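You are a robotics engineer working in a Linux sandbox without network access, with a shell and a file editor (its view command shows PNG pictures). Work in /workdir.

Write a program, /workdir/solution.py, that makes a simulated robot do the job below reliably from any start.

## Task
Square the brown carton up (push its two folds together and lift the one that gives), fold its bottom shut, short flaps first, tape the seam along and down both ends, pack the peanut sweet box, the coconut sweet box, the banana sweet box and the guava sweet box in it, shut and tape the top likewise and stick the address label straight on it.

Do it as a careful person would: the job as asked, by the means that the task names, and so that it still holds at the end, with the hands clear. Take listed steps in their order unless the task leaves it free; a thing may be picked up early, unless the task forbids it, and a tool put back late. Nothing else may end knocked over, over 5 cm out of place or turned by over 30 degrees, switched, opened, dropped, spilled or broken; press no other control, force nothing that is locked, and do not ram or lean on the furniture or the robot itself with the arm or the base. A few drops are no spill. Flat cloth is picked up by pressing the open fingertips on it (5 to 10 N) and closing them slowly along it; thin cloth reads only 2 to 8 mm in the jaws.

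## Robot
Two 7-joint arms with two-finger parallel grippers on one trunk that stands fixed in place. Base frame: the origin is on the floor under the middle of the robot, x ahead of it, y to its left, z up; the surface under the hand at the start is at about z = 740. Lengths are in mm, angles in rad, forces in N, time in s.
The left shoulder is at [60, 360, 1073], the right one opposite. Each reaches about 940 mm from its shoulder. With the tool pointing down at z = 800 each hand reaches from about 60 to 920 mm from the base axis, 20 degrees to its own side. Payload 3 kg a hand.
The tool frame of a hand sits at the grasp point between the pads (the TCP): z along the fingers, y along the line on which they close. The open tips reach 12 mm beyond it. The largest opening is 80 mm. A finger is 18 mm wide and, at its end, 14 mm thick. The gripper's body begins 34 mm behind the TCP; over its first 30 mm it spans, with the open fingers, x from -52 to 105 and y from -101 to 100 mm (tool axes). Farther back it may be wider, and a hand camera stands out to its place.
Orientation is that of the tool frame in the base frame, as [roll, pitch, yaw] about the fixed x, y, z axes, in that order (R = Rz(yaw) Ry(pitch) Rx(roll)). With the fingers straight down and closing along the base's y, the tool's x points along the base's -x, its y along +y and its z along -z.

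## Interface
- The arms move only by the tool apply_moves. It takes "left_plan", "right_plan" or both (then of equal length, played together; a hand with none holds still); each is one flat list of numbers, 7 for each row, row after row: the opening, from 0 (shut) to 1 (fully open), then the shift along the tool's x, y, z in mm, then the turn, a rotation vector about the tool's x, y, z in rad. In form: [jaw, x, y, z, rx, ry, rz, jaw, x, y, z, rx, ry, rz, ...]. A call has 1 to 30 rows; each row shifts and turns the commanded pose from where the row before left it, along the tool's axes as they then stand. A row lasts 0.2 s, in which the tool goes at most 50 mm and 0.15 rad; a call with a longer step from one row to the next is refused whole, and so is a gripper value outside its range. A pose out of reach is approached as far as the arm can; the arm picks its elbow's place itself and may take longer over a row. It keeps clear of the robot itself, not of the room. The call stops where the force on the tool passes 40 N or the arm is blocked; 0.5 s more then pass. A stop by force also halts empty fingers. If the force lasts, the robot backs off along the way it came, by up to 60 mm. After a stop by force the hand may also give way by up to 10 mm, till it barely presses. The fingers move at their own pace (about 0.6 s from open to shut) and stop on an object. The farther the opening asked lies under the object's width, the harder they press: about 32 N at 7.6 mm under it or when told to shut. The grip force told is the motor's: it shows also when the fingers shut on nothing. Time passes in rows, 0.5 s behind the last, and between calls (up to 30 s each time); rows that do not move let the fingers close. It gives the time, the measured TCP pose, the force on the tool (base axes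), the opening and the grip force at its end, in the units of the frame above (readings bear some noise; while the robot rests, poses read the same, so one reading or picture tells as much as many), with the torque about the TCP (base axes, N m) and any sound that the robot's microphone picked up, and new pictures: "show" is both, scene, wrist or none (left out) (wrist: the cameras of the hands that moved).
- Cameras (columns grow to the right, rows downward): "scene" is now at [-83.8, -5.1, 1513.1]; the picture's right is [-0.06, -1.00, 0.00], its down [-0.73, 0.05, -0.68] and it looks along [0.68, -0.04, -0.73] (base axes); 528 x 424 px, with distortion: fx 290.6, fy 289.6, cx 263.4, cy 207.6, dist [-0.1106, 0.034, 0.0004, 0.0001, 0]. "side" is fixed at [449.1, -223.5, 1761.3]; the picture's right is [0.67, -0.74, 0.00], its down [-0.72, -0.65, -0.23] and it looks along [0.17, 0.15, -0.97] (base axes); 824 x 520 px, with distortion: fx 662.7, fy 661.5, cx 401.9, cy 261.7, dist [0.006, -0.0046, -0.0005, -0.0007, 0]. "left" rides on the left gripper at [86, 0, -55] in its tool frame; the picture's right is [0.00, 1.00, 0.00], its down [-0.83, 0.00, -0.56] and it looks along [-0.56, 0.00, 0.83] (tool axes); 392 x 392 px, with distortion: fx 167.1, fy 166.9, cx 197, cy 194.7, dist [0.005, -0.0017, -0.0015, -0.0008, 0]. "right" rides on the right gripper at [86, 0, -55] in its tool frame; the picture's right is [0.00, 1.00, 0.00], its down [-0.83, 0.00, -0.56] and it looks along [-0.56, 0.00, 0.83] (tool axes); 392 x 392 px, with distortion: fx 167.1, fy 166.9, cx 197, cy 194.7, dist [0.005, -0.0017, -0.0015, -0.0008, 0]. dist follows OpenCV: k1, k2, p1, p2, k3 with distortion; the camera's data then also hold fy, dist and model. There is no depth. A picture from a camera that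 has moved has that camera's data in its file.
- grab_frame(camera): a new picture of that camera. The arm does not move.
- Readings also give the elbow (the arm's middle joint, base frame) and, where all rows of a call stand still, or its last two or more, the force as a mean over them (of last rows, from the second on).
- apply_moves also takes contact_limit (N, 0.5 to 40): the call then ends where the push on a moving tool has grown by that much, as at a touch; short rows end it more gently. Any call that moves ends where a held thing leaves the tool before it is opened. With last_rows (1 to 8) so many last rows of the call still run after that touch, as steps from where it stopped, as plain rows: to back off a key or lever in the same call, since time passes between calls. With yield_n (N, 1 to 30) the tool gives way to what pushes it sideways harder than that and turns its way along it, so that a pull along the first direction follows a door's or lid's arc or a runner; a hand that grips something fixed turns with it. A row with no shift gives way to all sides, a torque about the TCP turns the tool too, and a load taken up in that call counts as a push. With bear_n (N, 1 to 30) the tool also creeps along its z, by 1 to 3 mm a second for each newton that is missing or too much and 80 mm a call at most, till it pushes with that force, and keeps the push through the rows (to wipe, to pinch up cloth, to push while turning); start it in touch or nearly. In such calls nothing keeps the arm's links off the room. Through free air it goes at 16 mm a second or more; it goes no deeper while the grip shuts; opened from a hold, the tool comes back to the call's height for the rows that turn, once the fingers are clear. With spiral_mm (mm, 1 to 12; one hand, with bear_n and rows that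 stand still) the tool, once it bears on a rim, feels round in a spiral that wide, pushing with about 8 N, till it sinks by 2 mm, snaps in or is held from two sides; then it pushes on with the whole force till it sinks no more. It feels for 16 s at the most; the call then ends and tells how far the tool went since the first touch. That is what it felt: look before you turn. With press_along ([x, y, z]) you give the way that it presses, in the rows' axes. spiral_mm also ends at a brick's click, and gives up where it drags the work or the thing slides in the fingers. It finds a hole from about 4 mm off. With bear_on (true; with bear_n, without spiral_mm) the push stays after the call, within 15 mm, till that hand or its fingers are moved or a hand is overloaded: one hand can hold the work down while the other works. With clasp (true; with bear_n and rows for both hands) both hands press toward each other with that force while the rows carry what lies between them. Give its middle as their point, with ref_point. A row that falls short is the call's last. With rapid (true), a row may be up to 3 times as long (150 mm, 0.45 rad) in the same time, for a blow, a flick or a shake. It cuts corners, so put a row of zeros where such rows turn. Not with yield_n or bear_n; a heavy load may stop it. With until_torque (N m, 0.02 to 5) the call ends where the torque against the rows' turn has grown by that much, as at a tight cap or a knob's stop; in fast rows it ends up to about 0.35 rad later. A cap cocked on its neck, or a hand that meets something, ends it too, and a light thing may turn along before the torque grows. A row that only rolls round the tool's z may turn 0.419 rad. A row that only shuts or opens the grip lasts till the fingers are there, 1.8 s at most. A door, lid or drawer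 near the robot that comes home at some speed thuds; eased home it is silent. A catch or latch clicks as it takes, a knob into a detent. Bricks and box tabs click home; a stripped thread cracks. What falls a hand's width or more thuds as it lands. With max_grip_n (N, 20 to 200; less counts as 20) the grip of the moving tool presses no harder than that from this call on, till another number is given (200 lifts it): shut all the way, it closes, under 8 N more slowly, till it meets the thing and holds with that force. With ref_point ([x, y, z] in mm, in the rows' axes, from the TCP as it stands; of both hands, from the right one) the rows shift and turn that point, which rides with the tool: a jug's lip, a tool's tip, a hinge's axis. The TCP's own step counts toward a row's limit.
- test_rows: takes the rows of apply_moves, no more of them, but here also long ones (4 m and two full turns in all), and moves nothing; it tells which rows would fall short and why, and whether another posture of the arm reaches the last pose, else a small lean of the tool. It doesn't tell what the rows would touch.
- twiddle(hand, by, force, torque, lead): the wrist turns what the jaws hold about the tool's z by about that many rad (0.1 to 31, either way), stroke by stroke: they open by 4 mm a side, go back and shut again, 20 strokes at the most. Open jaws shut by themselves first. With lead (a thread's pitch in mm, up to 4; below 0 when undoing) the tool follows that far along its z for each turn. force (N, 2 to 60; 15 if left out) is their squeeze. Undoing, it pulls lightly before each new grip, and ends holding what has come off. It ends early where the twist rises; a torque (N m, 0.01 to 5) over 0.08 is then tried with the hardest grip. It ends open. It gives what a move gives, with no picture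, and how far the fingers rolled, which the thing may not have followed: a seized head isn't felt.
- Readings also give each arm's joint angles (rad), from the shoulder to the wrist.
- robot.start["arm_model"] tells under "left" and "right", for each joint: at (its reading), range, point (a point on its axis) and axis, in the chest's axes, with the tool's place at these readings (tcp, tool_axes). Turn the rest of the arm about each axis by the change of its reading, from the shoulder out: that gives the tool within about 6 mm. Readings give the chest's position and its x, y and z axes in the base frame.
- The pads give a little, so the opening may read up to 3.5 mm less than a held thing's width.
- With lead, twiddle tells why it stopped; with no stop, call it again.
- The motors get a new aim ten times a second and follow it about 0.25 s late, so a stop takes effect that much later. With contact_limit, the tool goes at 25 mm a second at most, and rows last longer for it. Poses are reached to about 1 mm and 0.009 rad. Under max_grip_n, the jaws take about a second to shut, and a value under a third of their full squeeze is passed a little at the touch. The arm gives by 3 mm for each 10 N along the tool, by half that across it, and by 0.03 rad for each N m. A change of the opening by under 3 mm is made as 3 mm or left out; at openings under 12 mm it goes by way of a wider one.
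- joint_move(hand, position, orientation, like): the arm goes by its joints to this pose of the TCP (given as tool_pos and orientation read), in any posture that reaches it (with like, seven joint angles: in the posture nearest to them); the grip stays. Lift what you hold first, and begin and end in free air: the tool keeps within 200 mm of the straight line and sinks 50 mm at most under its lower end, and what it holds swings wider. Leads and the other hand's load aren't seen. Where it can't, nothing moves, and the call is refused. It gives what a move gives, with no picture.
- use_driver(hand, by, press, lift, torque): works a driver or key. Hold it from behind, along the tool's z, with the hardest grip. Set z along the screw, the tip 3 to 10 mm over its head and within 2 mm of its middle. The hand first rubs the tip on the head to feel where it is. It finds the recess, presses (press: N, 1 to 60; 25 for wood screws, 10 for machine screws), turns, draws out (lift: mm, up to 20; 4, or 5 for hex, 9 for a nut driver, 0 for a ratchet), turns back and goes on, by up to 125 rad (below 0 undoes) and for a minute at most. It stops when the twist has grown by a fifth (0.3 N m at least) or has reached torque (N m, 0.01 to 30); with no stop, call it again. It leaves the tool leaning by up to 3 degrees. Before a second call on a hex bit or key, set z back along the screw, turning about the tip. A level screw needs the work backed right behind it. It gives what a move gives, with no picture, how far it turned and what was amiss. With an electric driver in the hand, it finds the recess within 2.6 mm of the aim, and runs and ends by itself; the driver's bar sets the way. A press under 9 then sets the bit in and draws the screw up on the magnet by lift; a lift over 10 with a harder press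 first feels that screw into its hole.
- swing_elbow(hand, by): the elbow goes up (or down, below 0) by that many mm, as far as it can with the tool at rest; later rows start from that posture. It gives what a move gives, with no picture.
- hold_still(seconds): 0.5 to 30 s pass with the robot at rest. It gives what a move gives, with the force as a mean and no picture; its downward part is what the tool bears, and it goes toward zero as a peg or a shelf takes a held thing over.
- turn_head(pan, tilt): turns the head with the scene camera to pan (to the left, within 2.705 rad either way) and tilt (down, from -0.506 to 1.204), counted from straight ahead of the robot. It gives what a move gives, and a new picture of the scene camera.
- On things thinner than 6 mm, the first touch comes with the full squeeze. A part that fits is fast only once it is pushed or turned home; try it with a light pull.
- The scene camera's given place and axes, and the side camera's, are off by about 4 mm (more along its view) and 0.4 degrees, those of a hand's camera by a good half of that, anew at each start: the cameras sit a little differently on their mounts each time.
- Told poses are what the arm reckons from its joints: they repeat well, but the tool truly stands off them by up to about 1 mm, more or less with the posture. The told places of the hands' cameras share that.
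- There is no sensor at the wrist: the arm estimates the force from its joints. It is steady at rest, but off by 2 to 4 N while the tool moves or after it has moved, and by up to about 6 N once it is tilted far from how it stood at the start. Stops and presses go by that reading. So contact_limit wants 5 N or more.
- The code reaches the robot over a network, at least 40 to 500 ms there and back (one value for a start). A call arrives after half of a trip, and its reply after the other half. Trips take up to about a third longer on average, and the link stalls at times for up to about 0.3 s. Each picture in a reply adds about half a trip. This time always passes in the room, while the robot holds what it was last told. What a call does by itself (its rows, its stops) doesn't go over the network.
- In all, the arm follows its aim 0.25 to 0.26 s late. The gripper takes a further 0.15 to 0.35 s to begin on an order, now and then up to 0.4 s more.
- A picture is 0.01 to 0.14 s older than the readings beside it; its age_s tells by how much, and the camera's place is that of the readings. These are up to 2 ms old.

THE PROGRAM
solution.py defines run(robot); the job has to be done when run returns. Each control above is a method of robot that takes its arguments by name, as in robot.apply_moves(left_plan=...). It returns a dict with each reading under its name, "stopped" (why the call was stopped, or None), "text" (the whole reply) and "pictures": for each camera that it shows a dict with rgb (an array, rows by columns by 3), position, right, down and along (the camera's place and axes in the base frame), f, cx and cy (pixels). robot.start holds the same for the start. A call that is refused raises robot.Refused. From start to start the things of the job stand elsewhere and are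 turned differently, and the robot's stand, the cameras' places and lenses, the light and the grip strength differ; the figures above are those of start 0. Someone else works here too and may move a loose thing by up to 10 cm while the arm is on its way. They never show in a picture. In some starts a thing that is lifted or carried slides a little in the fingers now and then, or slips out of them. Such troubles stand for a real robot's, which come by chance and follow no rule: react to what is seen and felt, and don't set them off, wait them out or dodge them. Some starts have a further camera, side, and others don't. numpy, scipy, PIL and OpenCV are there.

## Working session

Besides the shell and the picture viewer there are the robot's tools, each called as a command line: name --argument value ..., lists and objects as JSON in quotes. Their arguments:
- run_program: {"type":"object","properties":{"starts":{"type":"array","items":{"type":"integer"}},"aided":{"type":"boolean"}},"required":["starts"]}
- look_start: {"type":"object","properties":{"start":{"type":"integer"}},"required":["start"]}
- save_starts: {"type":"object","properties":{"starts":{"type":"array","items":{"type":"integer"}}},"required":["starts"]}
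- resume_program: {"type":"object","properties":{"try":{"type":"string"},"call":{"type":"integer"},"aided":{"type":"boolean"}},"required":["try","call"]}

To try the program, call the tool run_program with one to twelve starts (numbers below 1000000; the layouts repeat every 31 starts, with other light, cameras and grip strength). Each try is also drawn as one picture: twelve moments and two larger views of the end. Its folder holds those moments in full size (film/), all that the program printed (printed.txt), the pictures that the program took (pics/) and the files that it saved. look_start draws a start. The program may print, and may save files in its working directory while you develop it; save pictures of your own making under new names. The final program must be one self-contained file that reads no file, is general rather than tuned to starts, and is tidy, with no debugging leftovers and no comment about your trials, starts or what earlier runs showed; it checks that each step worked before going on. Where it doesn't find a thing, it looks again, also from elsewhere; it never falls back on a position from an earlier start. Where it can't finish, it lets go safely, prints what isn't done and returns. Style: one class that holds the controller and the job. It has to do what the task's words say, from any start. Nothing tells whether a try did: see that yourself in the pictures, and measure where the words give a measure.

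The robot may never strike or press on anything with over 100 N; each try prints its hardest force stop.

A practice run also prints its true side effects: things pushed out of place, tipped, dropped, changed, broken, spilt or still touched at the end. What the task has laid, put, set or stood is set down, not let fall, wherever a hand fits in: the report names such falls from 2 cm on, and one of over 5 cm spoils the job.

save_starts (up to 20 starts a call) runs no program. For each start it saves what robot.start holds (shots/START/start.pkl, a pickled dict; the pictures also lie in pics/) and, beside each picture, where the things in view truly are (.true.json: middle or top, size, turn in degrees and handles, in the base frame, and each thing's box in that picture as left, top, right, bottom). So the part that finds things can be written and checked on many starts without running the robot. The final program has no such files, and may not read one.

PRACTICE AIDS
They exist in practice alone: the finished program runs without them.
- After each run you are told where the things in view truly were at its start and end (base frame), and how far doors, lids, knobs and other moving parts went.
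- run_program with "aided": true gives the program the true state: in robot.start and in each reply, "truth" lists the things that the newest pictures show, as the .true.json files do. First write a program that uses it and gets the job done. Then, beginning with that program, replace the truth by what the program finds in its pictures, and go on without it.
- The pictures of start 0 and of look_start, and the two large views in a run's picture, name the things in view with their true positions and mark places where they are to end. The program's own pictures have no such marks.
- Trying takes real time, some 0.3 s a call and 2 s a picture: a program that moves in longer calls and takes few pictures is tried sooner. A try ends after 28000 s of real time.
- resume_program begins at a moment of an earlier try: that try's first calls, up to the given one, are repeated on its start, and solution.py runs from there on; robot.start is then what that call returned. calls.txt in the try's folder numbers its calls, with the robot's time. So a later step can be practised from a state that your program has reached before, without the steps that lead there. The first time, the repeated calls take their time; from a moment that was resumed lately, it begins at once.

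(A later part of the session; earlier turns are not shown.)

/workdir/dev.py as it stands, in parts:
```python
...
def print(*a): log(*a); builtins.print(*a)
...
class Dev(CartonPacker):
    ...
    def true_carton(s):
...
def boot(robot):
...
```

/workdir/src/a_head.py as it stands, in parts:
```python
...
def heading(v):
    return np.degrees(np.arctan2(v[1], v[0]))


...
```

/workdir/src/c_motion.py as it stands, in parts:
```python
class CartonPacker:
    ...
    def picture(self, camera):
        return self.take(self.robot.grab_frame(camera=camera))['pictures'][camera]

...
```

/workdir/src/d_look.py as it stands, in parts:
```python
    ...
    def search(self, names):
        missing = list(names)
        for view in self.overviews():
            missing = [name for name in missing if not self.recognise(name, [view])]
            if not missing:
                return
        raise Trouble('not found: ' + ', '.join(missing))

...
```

```bash
cd /workdir; python3 - <<'EOF'
import glob,re
for f in sorted(glob.glob('/workdir/runs/*/out.txt')):
    run=f.split('/')[-2]
    if int(run[:3])<93: continue
    step='';out=[];L=open(f).read().split('\n');fit=''
    for i,l in enumerate(L):
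        if l.startswith('STEP'): step=l.split()[1]
        m=re.search(r'fit_carton.* card \[(.*?)\]',l)
        if m and step=='square_up': fit=m[1].split()[-1]
        m=re.search(r'err .* (\S+) th=(\d+)',l)
        if m and step in('square_up','stand_up','spread_flaps','fold_short_flaps','fold_long_flaps'): out.append(f"{step[:2]+step[5:6]*(step[0]=='f')}:{m[2]}")
    if fit: print(run,'fit',fit,' '.join(out))
EOF
```

```text
093_start62 fit 92. sq:89 st:89 st:86 sp:88 fos:89 fol:90
093_start65 fit 86. sq:89 st:89 st:87 sp:88 fos:88 fol:90
093_start66 fit 89. sq:89 st:89 st:85 sp:87 fos:88 fol:90
093_start69 fit 87.8 sq:89 st:89 st:86 sp:86 fos:87 fol:90
093_start71 fit 93.5 sq:90 st:90 st:86 sp:87 fos:88 fol:90
093_start88 fit 86.2 sq:90 st:90 st:92 st:92 st:92 st:88 sp:89 fos:90 fol:90
101_start103 fit 88.4 sq:89 st:89 st:87 sp:88 fos:88 fol:90
101_start105 fit 88. sq:90 st:90 st:87 sp:87 fos:88 fol:90
101_start106 fit 86.6 sq:89 st:89 st:86 sp:87 fos:88 fol:90
101_start107 fit 86.3 sq:89 st:89 st:85 sp:86 fos:87 fol:90
101_start108 fit 88. sq:89 st:89 st:86 sp:88 fos:89 fol:90
101_start109 fit 86.4 sq:89 st:89 st:87 sp:87 fos:87 fol:90
101_start94 fit 86.5 sq:89 st:89 st:86 sp:88 fos:89 fol:90
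101_start95 fit 89.3 sq:90 st:90 st:86 sp:86 fos:88 fol:90
101_start98 fit 86.5 sq:89 st:89 st:92 st:92 st:87 sp:87 fos:88 fol:90
104_start110 fit 86.6 sq:89 st:89 st:86 sp:88 fos:88 fol:90
104_start111 fit 88.6 sq:90 st:90 st:87 sp:87 fos:88 fol:90
104_start112 fit 85.9 sq:89 st:89 st:88
104_start113 fit 87.7 sq:89 st:89 st:86 sp:86 fos:87 fol:90
104_start114 fit 87.7 sq:89 st:89 st:87 sp:88 fos:88 fol:90
104_start116 fit 86.7 sq:89 st:89 st:86 sp:87 fos:88 fol:90
104_start117 fit 86.2 sq:90 st:90 st:90 st:86 sp:87 fos:88 fol:90
104_start118 fit 87.7 sq:89 st:89 st:86 sp:87 fos:88 fol:90
104_start119 fit 87.5 sq:90 st:90 st:92 st:92 st:92 st:88 sp:89 fos:90 fol:90
104_start120 fit 85. sq:89 st:89 st:87 sp:87 fos:88 fol:90
104_start121 fit 86.7 sq:89 st:89 st:86 sp:86 fos:87 fol:90
109_start112 fit 87.4 sq:89 st:89 st:86 sp:86 fos:88 fol:90
109_start115 fit 91.5 sq:90 st:90 st:87 sp:88 fos:88 fol:90
109_start122 fit 88.5 sq:89 st:89 st:85 sp:86 fos:88 fol:90
109_start124 fit 90.2 sq:90 st:90 st:87 sp:88 fos:88 fol:90
109_start127 fit 89.7 sq:89 st:89 st:87 sp:88 fos:88 fol:90
109_start128 fit 93.6 sq:89 st:89 st:85 sp:87 fos:88 fol:90
109_start131 fit 88.3 sq:89 st:89 st:86 sp:87 fos:88 fol:90
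109_start132 fit 86.1 sq:89 st:89 st:86 sp:86 fos:87 fol:90
109_start133 fit 92.3 sq:89 st:89 st:86 sp:88 fos:89 fol:90
109_start148 fit 89.4 sq:91 st:91 st:92 st:88 sp:90 fos:90 fol:90
109_start150 fit 88. sq:89 st:89 st:93 st:93 st:93 st:88 sp:90 fos:90 fol:90
111_start200 fit 85.8 
111_start201 fit 87.7 
111_start202 fit 87.2 
111_start203 fit 87.2 
111_start204 fit 86.9 
111_start205 fit 89.9 
111_start206 fit 88.3 
111_start207 fit 87.2 
111_start208 fit 87.4 
111_start209 fit 88.4 
111_start216 fit 87.2 
111_start217 fit 88.8 
114_start311 fit 87.9 
114_start312 fit 86.8 
114_start313 fit 87.1 
114_start314 fit 90.2 
114_start315 fit 90.2 
114_start316 fit 86.2 
114_start317 fit 88.1 
114_start318 fit 89.7 
114_start319 fit 91.5 
114_start320 fit 86.4 
114_start325 fit 87.7 
114_start326 fit 88.1 
```

```bash
cd /workdir; cat > exp/note.py <<'EOF'

def run(robot):
    s = boot(robot); s.truth = {}
    for c in ('scene', 'left', 'right'): s.picture(c)
    K, th, fl = s.true_carton(); print(None if K is None else (K[:3, 3], round(heading(K[:3, 0]), 1), round(K[2, 2], 3)), round(th, 1), fl)
EOF
./mk exp/note.py; awk '$1>=196 && $1<=290' runs/115_start334/calls.txt | grep -v test_rows | awk '{printf "%s:%s:%s ", $1,$2,substr($4,1,5)}'
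```

```text
196:269.5:apply 198:272.8:apply 200:274.0:apply 201:294.8:hold_ 203:299.5:apply 206:304.6:apply 207:309.8:joint 210:313.2:apply 211:315.8:joint 213:319.2:apply 214:319.5:grab_ 215:319.9:grab_ 218:323.8:apply 220:327.3:apply 221:327.5:grab_ 222:327.9:grab_ 225:332.3:apply 228:336.0:apply 230:339.3:apply 232:340.7:apply 234:342.1:apply 236:343.5:apply 238:344.7:apply 240:350.1:apply 242:351.5:apply 245:355.0:apply 247:358.6:apply 248:358.8:grab_ 249:359.2:grab_ 252:363.4:apply 255:368.3:apply 257:370.5:apply 259:372.8:apply 261:378.0:apply 263:382.6:apply 265:384.4:apply 267:386.4:apply 269:387.8:apply 272:390.9:apply 273:392.9:joint 275:396.3:apply 276:396.6:grab_ 277:397.0:grab_ 279:400.4:apply 281:405.4:apply 282:409.2:hold_ 284:412.2:apply 286:414.4:apply 287:414.6:grab_ 288:415.1:grab_ 290:417.9:apply 
```

resume_program --try "115_start334" --call 249 --aided true

```text
start 334: the program ran to its end; ended at 360 s after 3 calls; force stops 1, the hardest at 40 N; side effects: none; picture: runs/117_start334/film.png
truly, at the start (base frame, mm): peanut sweet box middle [352.0, 32.0, 759.0], turned -167.0 degrees; brown carton inside top [426.0, -219.0, 818.0], turned 20.0 degrees; coconut sweet box middle [306.0, 219.0, 757.0], turned -173.0 degrees; banana sweet box middle [416.0, 143.0, 755.0], turned 15.0 degrees; guava sweet box middle [424.0, 241.0, 758.0], turned -140.0 degrees; address label middle [624.0, 111.0, 815.0], turned -83.0 degrees; label feeder middle [657.0, 115.0, 777.0], turned -83.0 degrees; brown carton back bottom flap middle [582.0, -209.0, 751.0], turned to 0.0 degrees (shut 90.0, open 0.0); brown carton back wall middle [551.0, -125.0, 751.0], turned to 178.0 degrees (shut 90.0, open 0.0); leaflet middle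 [851.0, -180.0, 873.0], turned -90.0 degrees; brown carton front bottom flap middle [441.0, -260.0, 742.0], turned to 0.0 degrees (shut 90.0, open 0.0); brown carton left bottom flap middle [411.0, -267.0, 748.0], turned to 0.0 degrees (shut 90.0, open 0.0); red tape gun middle [485.0, -483.0, 769.0], turned 24.0 degrees; brown carton right top flap middle [550.0, -35.0, 744.0], turned to -0.0 degrees (shut 90.0, open 0.0); brown carton back top flap middle [521.0, -42.0, 751.0], turned to 0.0 degrees (shut 90.0, open 0.0); brown carton left wall middle [382.0, -187.0, 748.0], turned to 2.0 degrees (shut 90.0, open 0.0)
truly, at the end (base frame, mm): brown carton middle [575.0, -139.0, 742.0], turned -92.0 degrees; peanut sweet box middle [338.0, 325.0, 759.0], turned -179.0 degrees; brown carton inside top [531.0, -137.0, 818.0], turned -92.0 degrees; coconut sweet box middle [306.0, 219.0, 757.0], turned -173.0 degrees; banana sweet box middle [538.0, 275.0, 755.0], turned -45.0 degrees; guava sweet box middle [424.0, 241.0, 758.0], turned -140.0 degrees; address label middle [624.0, 111.0, 815.0], turned -83.0 degrees; brown carton back bottom flap middle [485.0, -165.0, 892.0], turned to 0.6 degrees (shut 90.0, open 0.0); brown carton back wall middle [574.0, -168.0, 892.0], turned to 101.5 degrees (shut 90.0, open 0.0); brown carton left bottom flap middle [494.0, -43.0, 818.0], turned to 0.0 degrees (shut 90.0, open 0.0); brown carton left wall middle [579.0, -47.0, 818.0], turned to 78.5 degrees (shut 90.0, open 0.0); brown carton right bottom flap middle [485.0, -257.0, 817.0], turned to -0.0 degrees (shut 90.0, open 0.0); brown carton right wall middle [570.0, -260.0, 817.0], turned to 78.5 degrees (shut 90.0, open 0.0); brown carton back top flap middle [663.0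, -172.0, 892.0], turned to 0.0 degrees (shut 90.0, open 0.0); brown carton left top flap middle [664.0, -50.0, 818.0], turned to -0.0 degrees (shut 90.0, open 0.0); brown carton right top flap middle [655.0, -263.0, 817.0], turned to 0.0 degrees (shut 90.0, open 0.0)
truly, parts that move: brown carton back bottom flap turns from 90 (shut) to 0 (open) degrees: 0 at the start, 0 to 0.6 on the way, 0.6 at the end; brown carton back wall turns from 90 (shut) to 0 (open) degrees: 178 at the start, 45 to 178 on the way, 101.5 at the end; brown carton front bottom flap turns from 90 (shut) to 0 (open) degrees: 0 at the start, 0 to 0.8 on the way, 0.8 at the end; brown carton left bottom flap turns from 90 (shut) to 0 (open) degrees: 0 at the start, 0 to 0 on the way, 0 at the end; brown carton right top flap turns from 90 (shut) to 0 (open) degrees: -0 at the start, -0 to -0 on the way, 0 at the end; brown carton back top flap turns from 90 (shut) to 0 (open) degrees: 0 at the start, 0 to 0 on the way, 0 at the end; brown carton left wall turns from 90 (shut) to 0 (open) degrees: 2 at the start, 2 to 135 on the way, 78.5 at the end; brown carton front top flap turns from 90 (shut) to 0 (open) degrees: 0 at the start, 0 to 0.2 on the way, 0.2 at the end
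(array([ 574.5, -153.3,  817.3]), np.float64(-92.2), np.float64(-0.001)) 78.5 kB=1 kt=0 lB=0 lt=-0 rB=-0 rt=0
```

resume_program --try "115_start334" --call 277 --aided true

```text
start 334: the program ran to its end; ended at 399 s after 3 calls; force stops 0; side effects: none; picture: runs/118_start334/film.png
truly, at the start (base frame, mm): peanut sweet box middle [352.0, 32.0, 759.0], turned -167.0 degrees; brown carton inside top [426.0, -219.0, 818.0], turned 20.0 degrees; coconut sweet box middle [306.0, 219.0, 757.0], turned -173.0 degrees; banana sweet box middle [416.0, 143.0, 755.0], turned 15.0 degrees; guava sweet box middle [424.0, 241.0, 758.0], turned -140.0 degrees; address label middle [624.0, 111.0, 815.0], turned -83.0 degrees; label feeder middle [657.0, 115.0, 777.0], turned -83.0 degrees; brown carton back bottom flap middle [582.0, -209.0, 751.0], turned to 0.0 degrees (shut 90.0, open 0.0); brown carton back wall middle [551.0, -125.0, 751.0], turned to 178.0 degrees (shut 90.0, open 0.0); leaflet middle [851.0, -180.0, 873.0], turned -90.0 degrees; brown carton front bottom flap middle [441.0, -260.0, 742.0], turned to 0.0 degrees (shut 90.0, open 0.0); brown carton left bottom flap middle [411.0, -267.0, 748.0], turned to 0.0 degrees (shut 90.0, open 0.0); red tape gun middle [485.0, -483.0, 769.0], turned 24.0 degrees; brown carton right top flap middle [550.0, -35.0, 744.0], turned to -0.0 degrees (shut 90.0, open 0.0); brown carton back top flap middle [521.0, -42.0, 751.0], turned to 0.0 degrees (shut 90.0, open 0.0); brown carton left wall middle [382.0, -187.0, 748.0], turned to 2.0 degrees (shut 90.0, open 0.0)
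truly, at the end (base frame, mm): brown carton middle [531.0, -105.0, 866.0], turned -180.0 degrees; peanut sweet box middle [338.0, 325.0, 759.0], turned -179.0 degrees; brown carton inside top [531.0, -182.0, 911.0], turned -180.0 degrees; coconut sweet box middle [306.0, 219.0, 757.0], turned -173.0 degrees; banana sweet box middle [538.0, 275.0, 755.0], turned -45.0 degrees; guava sweet box middle [424.0, 241.0, 758.0], turned -140.0 degrees; address label middle [624.0, 111.0, 815.0], turned -83.0 degrees; brown carton back bottom flap middle [504.0, -256.0, 955.0], turned to 0.2 degrees (shut 90.0, open 0.0); brown carton front bottom flap middle [531.0, -106.0, 955.0], turned to 0.8 degrees (shut 90.0, open 0.0); brown carton right bottom flap middle [411.0, -181.0, 951.0], turned to -0.0 degrees (shut 90.0, open 0.0); brown carton back wall middle [504.0, -257.0, 866.0], turned to 100.3 degrees (shut 90.0, open 0.0); brown carton left bottom flap middle [624.0, -181.0, 951.0], turned to 0.0 degrees (shut 90.0, open 0.0); brown carton right wall middle [411.0, -181.0, 866.0], turned to 79.7 degrees (shut 90.0, open 0.0); brown carton left wall middle [624.0, -181.0, 866.0], turned to 79.7 degrees (shut 90.0, open 0.0); brown carton back top flap middle [504.0, -257.0, 778.0], turned to 0.0 degrees (shut 90.0, open 0.0); red tape gun middle [485.0, -483.0, 769.0], turned 24.0 degrees
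truly, parts that move: brown carton back bottom flap turns from 90 (shut) to 0 (open) degrees: 0 at the start, -10.3 to 0.6 on the way, 0.2 at the end; brown carton back wall turns from 90 (shut) to 0 (open) degrees: 178 at the start, 100.3 to 178 on the way, 100.3 at the end; brown carton front bottom flap turns from 90 (shut) to 0 (open) degrees: 0 at the start, 0 to 0.8 on the way, 0.8 at the end; brown carton left bottom flap turns from 90 (shut) to 0 (open) degrees: 0 at the start, 0 to 0 on the way, 0 at the end; brown carton right top flap turns from 90 (shut) to 0 (open) degrees: -0 at the start, -0 to -0 on the way, 0 at the end; brown carton back top flap turns from 90 (shut) to 0 (open) degrees: 0 at the start, 0 to 0.1 on the way, 0 at the end; brown carton left wall turns from 90 (shut) to 0 (open) degrees: 2 at the start, 2 to 79.7 on the way, 79.7 at the end; brown carton right bottom flap turns from 90 (shut) to 0 (open) degrees: -0 at the start, -0 to -0 on the way, -0 at the end
(array([ 517.5, -181.1,  866.1]), np.float64(-179.9), np.float64(-1.0)) 79.7 kB=0 kt=0 fB=1 lB=0 rB=-0
```

resume_program --try "115_start334" --call 288 --aided true

```text
start 334: the program ran to its end; ended at 417 s after 3 calls; force stops 0; side effects: none; picture: runs/119_start334/film.png
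truly, at the start (base frame, mm): peanut sweet box middle [352.0, 32.0, 759.0], turned -167.0 degrees; brown carton inside top [426.0, -219.0, 818.0], turned 20.0 degrees; coconut sweet box middle [306.0, 219.0, 757.0], turned -173.0 degrees; banana sweet box middle [416.0, 143.0, 755.0], turned 15.0 degrees; guava sweet box middle [424.0, 241.0, 758.0], turned -140.0 degrees; address label middle [624.0, 111.0, 815.0], turned -83.0 degrees; label feeder middle [657.0, 115.0, 777.0], turned -83.0 degrees; brown carton back bottom flap middle [582.0, -209.0, 751.0], turned to 0.0 degrees (shut 90.0, open 0.0); brown carton back wall middle [551.0, -125.0, 751.0], turned to 178.0 degrees (shut 90.0, open 0.0); leaflet middle [851.0, -180.0, 873.0], turned -90.0 degrees; brown carton front bottom flap middle [441.0, -260.0, 742.0], turned to 0.0 degrees (shut 90.0, open 0.0); brown carton left bottom flap middle [411.0, -267.0, 748.0], turned to 0.0 degrees (shut 90.0, open 0.0); red tape gun middle [485.0, -483.0, 769.0], turned 24.0 degrees; brown carton right top flap middle [550.0, -35.0, 744.0], turned to -0.0 degrees (shut 90.0, open 0.0); brown carton back top flap middle [521.0, -42.0, 751.0], turned to 0.0 degrees (shut 90.0, open 0.0); brown carton left wall middle [382.0, -187.0, 748.0], turned to 2.0 degrees (shut 90.0, open 0.0)
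truly, at the end (base frame, mm): brown carton middle [530.0, -102.0, 866.0], turned 176.0 degrees; peanut sweet box middle [338.0, 325.0, 759.0], turned -179.0 degrees; brown carton inside top [525.0, -178.0, 911.0], turned 176.0 degrees; coconut sweet box middle [306.0, 219.0, 757.0], turned -173.0 degrees; banana sweet box middle [538.0, 275.0, 755.0], turned -45.0 degrees; guava sweet box middle [424.0, 241.0, 758.0], turned -140.0 degrees; address label middle [624.0, 111.0, 815.0], turned -83.0 degrees; brown carton back bottom flap middle [499.0, -279.0, 945.0], turned to -42.8 degrees (shut 90.0, open 0.0); brown carton front bottom flap middle [532.0, -76.0, 945.0], turned to -42.3 degrees (shut 90.0, open 0.0); brown carton right bottom flap middle [409.0, -169.0, 951.0], turned to -0.0 degrees (shut 90.0, open 0.0); brown carton back wall middle [501.0, -253.0, 866.0], turned to 97.1 degrees (shut 90.0, open 0.0); brown carton left bottom flap middle [622.0, -185.0, 951.0], turned to 0.0 degrees (shut 90.0, open 0.0); brown carton right wall middle [409.0, -170.0, 866.0], turned to 82.9 degrees (shut 90.0, open 0.0); brown carton left wall middle [622.0, -185.0, 866.0], turned to 82.9 degrees (shut 90.0, open 0.0); brown carton back top flap middle [501.0, -253.0, 778.0], turned to 0.0 degrees (shut 90.0, open 0.0); red tape gun middle [485.0, -483.0, 769.0], turned 24.0 degrees
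truly, parts that move: brown carton back bottom flap turns from 90 (shut) to 0 (open) degrees: 0 at the start, -77.1 to 0.2 on the way, -42.8 at the end; brown carton back wall turns from 90 (shut) to 0 (open) degrees: 178 at the start, 97.1 to 178 on the way, 97.1 at the end; brown carton front bottom flap turns from 90 (shut) to 0 (open) degrees: 0 at the start, -76.2 to 0.8 on the way, -42.3 at the end; brown carton left bottom flap turns from 90 (shut) to 0 (open) degrees: 0 at the start, 0 to 0 on the way, 0 at the end; brown carton right top flap turns from 90 (shut) to 0 (open) degrees: -0 at the start, -0 to -0 on the way, -0 at the end; brown carton back top flap turns from 90 (shut) to 0 (open) degrees: 0 at the start, 0 to 0 on the way, 0 at the end; brown carton left wall turns from 90 (shut) to 0 (open) degrees: 2 at the start, 2 to 82.9 on the way, 82.9 at the end; brown carton right bottom flap turns from 90 (shut) to 0 (open) degrees: -0 at the start, -0 to -0 on the way, -0 at the end
(array([ 515.5, -177.5,  866.1]), np.float64(176.0), np.float64(-1.0)) 82.9 kB=-43 kt=0 fB=-42 lB=0 rB=-0
```

resume_program --try "115_start334" --call 222 --aided true

```text
start 334: the program ran to its end; ended at 329 s after 3 calls; force stops 1, the hardest at 40 N; side effects: none; picture: runs/120_start334/film.png
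truly, at the start (base frame, mm): peanut sweet box middle [352.0, 32.0, 759.0], turned -167.0 degrees; brown carton inside top [426.0, -219.0, 818.0], turned 20.0 degrees; coconut sweet box middle [306.0, 219.0, 757.0], turned -173.0 degrees; banana sweet box middle [416.0, 143.0, 755.0], turned 15.0 degrees; guava sweet box middle [424.0, 241.0, 758.0], turned -140.0 degrees; address label middle [624.0, 111.0, 815.0], turned -83.0 degrees; label feeder middle [657.0, 115.0, 777.0], turned -83.0 degrees; brown carton back bottom flap middle [582.0, -209.0, 751.0], turned to 0.0 degrees (shut 90.0, open 0.0); brown carton back wall middle [551.0, -125.0, 751.0], turned to 178.0 degrees (shut 90.0, open 0.0); leaflet middle [851.0, -180.0, 873.0], turned -90.0 degrees; brown carton front bottom flap middle [441.0, -260.0, 742.0], turned to 0.0 degrees (shut 90.0, open 0.0); brown carton left bottom flap middle [411.0, -267.0, 748.0], turned to 0.0 degrees (shut 90.0, open 0.0); red tape gun middle [485.0, -483.0, 769.0], turned 24.0 degrees; brown carton right top flap middle [550.0, -35.0, 744.0], turned to -0.0 degrees (shut 90.0, open 0.0); brown carton back top flap middle [521.0, -42.0, 751.0], turned to 0.0 degrees (shut 90.0, open 0.0); brown carton left wall middle [382.0, -187.0, 748.0], turned to 2.0 degrees (shut 90.0, open 0.0)
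truly, at the end (base frame, mm): brown carton middle [443.0, -172.0, 742.0], turned -86.0 degrees; peanut sweet box middle [338.0, 325.0, 759.0], turned -179.0 degrees; brown carton inside top [399.0, -175.0, 818.0], turned -86.0 degrees; coconut sweet box middle [306.0, 219.0, 757.0], turned -173.0 degrees; banana sweet box middle [538.0, 275.0, 755.0], turned -45.0 degrees; guava sweet box middle [424.0, 241.0, 758.0], turned -140.0 degrees; address label middle [624.0, 111.0, 815.0], turned -83.0 degrees; brown carton back bottom flap middle [355.0, -179.0, 895.0], turned to 0.6 degrees (shut 90.0, open 0.0); brown carton back wall middle [443.0, -173.0, 895.0], turned to 90.5 degrees (shut 90.0, open 0.0); brown carton right bottom flap middle [365.0, -285.0, 818.0], turned to -0.0 degrees (shut 90.0, open 0.0); brown carton left bottom flap middle [352.0, -71.0, 819.0], turned to 0.0 degrees (shut 90.0, open 0.0); brown carton left wall middle [437.0, -66.0, 819.0], turned to 89.5 degrees (shut 90.0, open 0.0); brown carton right wall middle [450.0, -279.0, 819.0], turned to 89.5 degrees (shut 90.0, open 0.0); brown carton back top flap middle [532.0, -167.0, 895.0], turned to 0.0 degrees (shut 90.0, open 0.0); brown carton left top flap middle [521.0, -61.0, 819.0], turned to -0.0 degrees (shut 90.0, open 0.0); brown carton right top flap middle [535.0, -274.0, 818.0], turned to 0.0 degrees (shut 90.0, open 0.0)
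truly, parts that move: brown carton back bottom flap turns from 90 (shut) to 0 (open) degrees: 0 at the start, 0 to 0.6 on the way, 0.6 at the end; brown carton back wall turns from 90 (shut) to 0 (open) degrees: 178 at the start, 45 to 178 on the way, 90.5 at the end; brown carton front bottom flap turns from 90 (shut) to 0 (open) degrees: 0 at the start, 0 to 0.8 on the way, 0.8 at the end; brown carton left bottom flap turns from 90 (shut) to 0 (open) degrees: 0 at the start, 0 to 0 on the way, 0 at the end; brown carton right top flap turns from 90 (shut) to 0 (open) degrees: -0 at the start, -0 to -0 on the way, 0 at the end; brown carton back top flap turns from 90 (shut) to 0 (open) degrees: 0 at the start, 0 to 0 on the way, 0 at the end; brown carton left wall turns from 90 (shut) to 0 (open) degrees: 2 at the start, 2 to 135 on the way, 89.5 at the end; brown carton front top flap turns from 90 (shut) to 0 (open) degrees: 0 at the start, 0 to 0.2 on the way, 0.2 at the end
(array([ 443.4, -172.4,  818.6]), np.float64(-86.3), np.float64(-0.0)) 89.5 kB=1 kt=0 lB=0 lt=-0 rB=-0 rt=0
```

```bash
cd /workdir; for f in runs/1[01]*/out.txt runs/093*/out.txt; do n=$(sed -n '/STEP stand_up/,/STEP spread/p' $f | grep -c "drag\|fit_carton"); if [ $n -gt 4 ]; then echo $f; grep '^spots' $f | cut -c1-50; sed -n '/STEP stand_up/,/STEP spread/p' $f | grep -v "card \[ *[0-9.]* *-*[0-9.]* *-*[0-9.]*\]" | cut -c1-110 | sed 's/fit_carton:[0-9]*<fit_carton:[0-9]*//'; fi; done 2>/dev/null | head -120
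```

```text
runs/101_start98/out.txt
spots [ 545. -360.] [ 545. -240.] edge 460.0 []
STEP stand_up call 125 t 174
  #133  card [ 554.1 -413.9  -84.9   86.5] 0.89
      err [ 2.6 -5.4 -0.1] 0.1 th=89 kB=0 kt=0 fB=1 lB=0 lt=0 rB=-0 rt=-0
  #162  card [ 558.2 -400.2  -87.6   98.3] 0.92
  #168  card [ 559.5 -401.   -87.5   91.9] 0.88
      err [ 2.1 -4.6 -0.3] 0.6 th=92 kB=0 kt=0 fB=1 lB=0 lt=0 rB=-0 rt=-0
  #193  card [ 563.1 -394.   -91.1   98.5] 0.92
  #199  card [ 564.2 -394.4  -89.8   90.1] 0.88
      err [ 1.9 -6.6 -0.2] 0.7 th=92 kB=0 kt=0 fB=1 ft=0 lB=0 lt=0 rB=-0 rt=-0
  #226  card [ 558.2 -237.2 -180.6   82.6] 0.43
      err [ -0.6  -0.6 -47.8] 0.1 th=87 kB=0 kt=0 fB=1 ft=1 lB=0 lt=0 rB=-0 rt=-0
STEP spread_flaps call 226 t 292
runs/104_start117/out.txt
spots [ 440. -120.] [ 505. -180.] edge 252.0 ['pea
STEP stand_up call 200 t 336
  #206  card [ 448.3 -177.4  -86.6   87.3] 0.89
      err [ 2.2 -5.9 -0.3] 0.5 th=90 kB=1 kt=0 lB=0 lt=0 rB=-0 rt=-0
  MOVED brown carton [ 446. -172.  742.]@364.5 -> [ 574. -163.  742.]@370.4 yaw -91.0 tilt 0
  #231  card [ 576.  -162.7  -90.5   93.8] 0.89
      err [ 2.2  1.1 -0.1] 1.1 th=90 kB=1 kt=0 fB=1 lB=0 lt=0 rB=-0 rt=-0
  #257  card [ 503.3 -171.8 -182.6   85.1] 0.41
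      err [  0.2  -2.2 -47.7] -2.1 th=86 kB=0 kt=0 fB=1 ft=1 lB=0 rB=-0
STEP spread_flaps call 257 t 422
runs/104_start119/out.txt
spots [ 440. -260.] [ 505. -255.] edge 248.0 ['ban
STEP stand_up call 144 t 190
  #152  card [ 439.9 -319.6  -90.3   87.2] 0.89
      err [ 2.4 -4.3 -0.1] 0.5 th=90 kB=0 kt=0 fB=0 lB=0 lt=0 rB=0 rt=-0
  MOVED brown carton [ 438. -315.  742.]@214.8 -> [ 509. -319.  742.]@220.0 yaw -93.0 tilt 0
  #175  card [ 510.5 -313.3  -92.9   97.4] 0.91
  #175  card [ 494.1 -360.2  -90. ] 0.64
  #181  card [ 511.7 -312.3  -93.2   95.7] 0.90
      err [ 3.1  3.3 -0.3] -0.1 th=92 kB=1 kt=0 fB=0 lB=-0 lt=-0 rB=0 rt=0
  MOVED brown carton [ 509. -319.  742.]@245.8 -> [ 537. -318.  742.]@250.0 yaw -95.0 tilt 0
  #206  card [ 540.2 -313.4  -95.3   97.7] 0.91
  #212  card [ 541.1 -310.9  -94.5   95.8] 0.90
      err [ 3.3  3.8 -0.3] 0.6 th=92 kB=1 kt=0 fB=0 lB=-0 lt=-0 rB=0 rt=0
  MOVED brown carton [ 538. -318.  742.]@278.4 -> [ 555. -312.  742.]@282.4 yaw -98.0 tilt 0
  #237  card [ 558.3 -307.8  -99.    97.8] 0.92
  #243  card [ 559.6 -304.1  -97.3   96.2] 0.90
      err [ 3.9  4.8 -0.3] 0.9 th=92 kB=1 kt=0 fB=0 lB=-0 lt=-0 rB=0 rt=0
  #266  card [ 536.3 -264.2 -140.4   85.6] 0.53
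      err [  2.1  -1.8 -47.7] -1.6 th=88 kB=0 kt=0 fB=0 ft=1 lB=-0 rB=0
STEP spread_flaps call 266 t 329
runs/109_start148/out.txt
spots [ 440. -120.] [ 505. -195.] edge 240.0 ['pea
STEP stand_up call 207 t 259
  #214  card [ 448.1 -176.8  -86.    88.6] 0.89
  #214  card [ 405.5 -175.8  -89. ] 0.63
      err [ 3.3 -4.9 -0.3] -0.3 th=91 kB=0 kt=0 lB=0 lt=0 rB=-0 rt=0
  MOVED brown carton [ 445. -174.  742.]@279.0 -> [ 572. -169.  742.]@284.0 yaw -91.0 tilt 0
  #241  card [ 575.2 -163.   -90.2   96.9] 0.90
      err [ 2.9  4.2 -0.3] 0.5 th=92 kB=0 kt=0 lB=0 lt=0 rB=-0 rt=0
  #269  card [ 507.9 -188.8 -183.2   76.2] 0.41
      err [  3.1  -0.7 -47.7] -1.7 th=88 kB=-0 kt=0 fB=1 ft=1 lB=0 rB=-0
STEP spread_flaps call 269 t 325
runs/109_start150/out.txt
spots [ 440. -300.] [ 505. -210.] edge 252.0 ['ban
STEP stand_up call 245 t 298
  #255  card [ 445.3 -344.9  -89.7   91.4] 0.89
      err [ 1.3  2.2 -0.1] -0.7 th=89 kB=-0 kt=-1 fB=1 lB=-1 lt=-0 rB=0 rt=0
  MOVED brown carton [ 444. -346.  742.]@324.3 -> [ 470. -346.  742.]@326.5 yaw -88.0 tilt 0
TROUBLE 273 bear:526<drag:910 stopped in row 8 (right hand): the force on the tool passed its limit at 40 N 
    left [ 429.8  340.6 1059.9] [0.03, -0.539, 0.023, 2.632, 0.01, 1.051, 0.044]
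    right [ 483.5 -322.9  908.1] [0.038, -0.066, 0.051, 2.634, 0.005, 0.581, 0.08]
  MOVED brown carton [ 470. -346.  742.]@326.5 -> [ 491. -337.  742.]@330.8 yaw -92.0 tilt 0
  #281  card [ 491.6 -332.2  -92.5   98.5] 0.92
  #288  card [ 493.2 -331.4  -92.3   94.5] 0.90
      err [ 2.   2.4 -0.3] -0.4 th=93 kB=0 kt=-0 lB=-1 lt=-0 rB=0 rt=0
  MOVED brown carton [ 491. -337.  742.]@359.0 -> [ 521. -330.  742.]@364.0 yaw -96.0 tilt 0
  #314  card [ 522.6 -325.9  -96.5   97.7] 0.93
  #321  card [ 524.1 -323.5  -95.1   94.6] 0.90
      err [ 2.4  3.  -0.3] 0.8 th=93 kB=0 kt=-0 lB=-1 lt=-0 rB=0 rt=0
  MOVED brown carton [ 522. -330.  742.]@392.4 -> [ 545. -325.  742.]@397.4 yaw -99.0 tilt 0
  #350  card [ 545.7 -322.8  -99.2   96.7] 0.93
  #350  card [ 536.9 -353.4  -99. ] 0.66
  #354  card [ 547.6 -317.1  -98.4   94.1] 0.90
      err [ 2.3  4.4 -0.3] 0.3 th=93 kB=0 kt=-0 lB=-1 lt=-0 rB=0 rt=0
  #378  card [ 504.8 -204.5 -182.1   82.7] 0.42
      err [  1.6  -1.3 -47.7] -1.7 th=88 kB=-1 kt=-0 fB=0 ft=1 lB=-1 rB=0
STEP spread_flaps call 378 t 439
runs/093_start88/out.txt
spots [ 440. -260.] [ 505. -255.] edge 256.0 ['ban
STEP stand_up call 233 t 284
  #241  card [ 444.7 -315.7  -88.6   88.3] 0.87
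  #241  card [ 399.9 -314.6  -88.5  -96.4    5.5   71.5   67.3] 0.87
      err [ 1.6 -6.3 -0.1] 0.8 th=90 kB=1 kt=0 fB=0 lB=-0 lt=0 rB=-0 rt=-0
  MOVED brown carton [ 443. -309.  742.]@309.7 -> [ 461. -308.  742.]@311.3 yaw -90.0 tilt 0
TROUBLE 258 drag:843<tip_up:976 stopped in row 5 (right hand): the force on the tool passed its limit at 63 N 
    left [ 429.8  340.2 1059.7] [0.03, -0.541, 0.023, 2.632, 0.014, 1.049, 0.044]
    right [ 467.7 -307.8  909.1] [0.016, -0.11, 0.115, 2.686, 0.024, 0.565, 0.103]
  #278  card [ 462.5 -310.3  -89.2   90.7] 0.88
  #278  card [ 426.4 -309.7  -84.2   69.    -1.1   59.1   59. ] 0.86
      err [ 1.5 -5.6 -0.3] 0.3 th=92 kB=1 kt=0 lB=-0 lt=0 rB=-0 rt=-0
  MOVED brown carton [ 461. -308.  742.]@341.3 -> [ 535. -303.  742.]@345.5 yaw -95.0 tilt 0
  #301  card [ 538.1 -297.3  -94.1   92.9] 0.89
  #301  card [ 495.6 -306.9  -92.1  -97.1   15.3   57.5   68.7] 0.88
      err [ 2.7  2.7 -0.3] 0.9 th=92 kB=1 kt=0 lB=-0 lt=0 rB=-0 rt=-0
  MOVED brown carton [ 535. -303.  742.]@365.9 -> [ 559. -305.  742.]@368.9 yaw -95.0 tilt 0
  #326  card [ 562.2 -296.4  -94.4   95.3] 0.90
  #326  card [ 519.7 -330.4  -91.    -7.5   10.6   64.3   65.2] 0.84
      err [ 2.7  4.9 -0.3] 0.3 th=92 kB=1 kt=0 fB=1 lB=-0 lt=0 rB=-0 rt=-0
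  #349  card [ 508.6 -249.8 -181.8   76. ] 0.41
  #349  card [ 489.7 -255.9   -1.5    8.3    5.8   11.6    5.4] 0.90
      err [  1.2  -0.4 -47.7] -1.3 th=88 kB=-0 kt=0 fB=1 ft=1 lB=-0 rB=-0
STEP spread_flaps call 349 t 409
```

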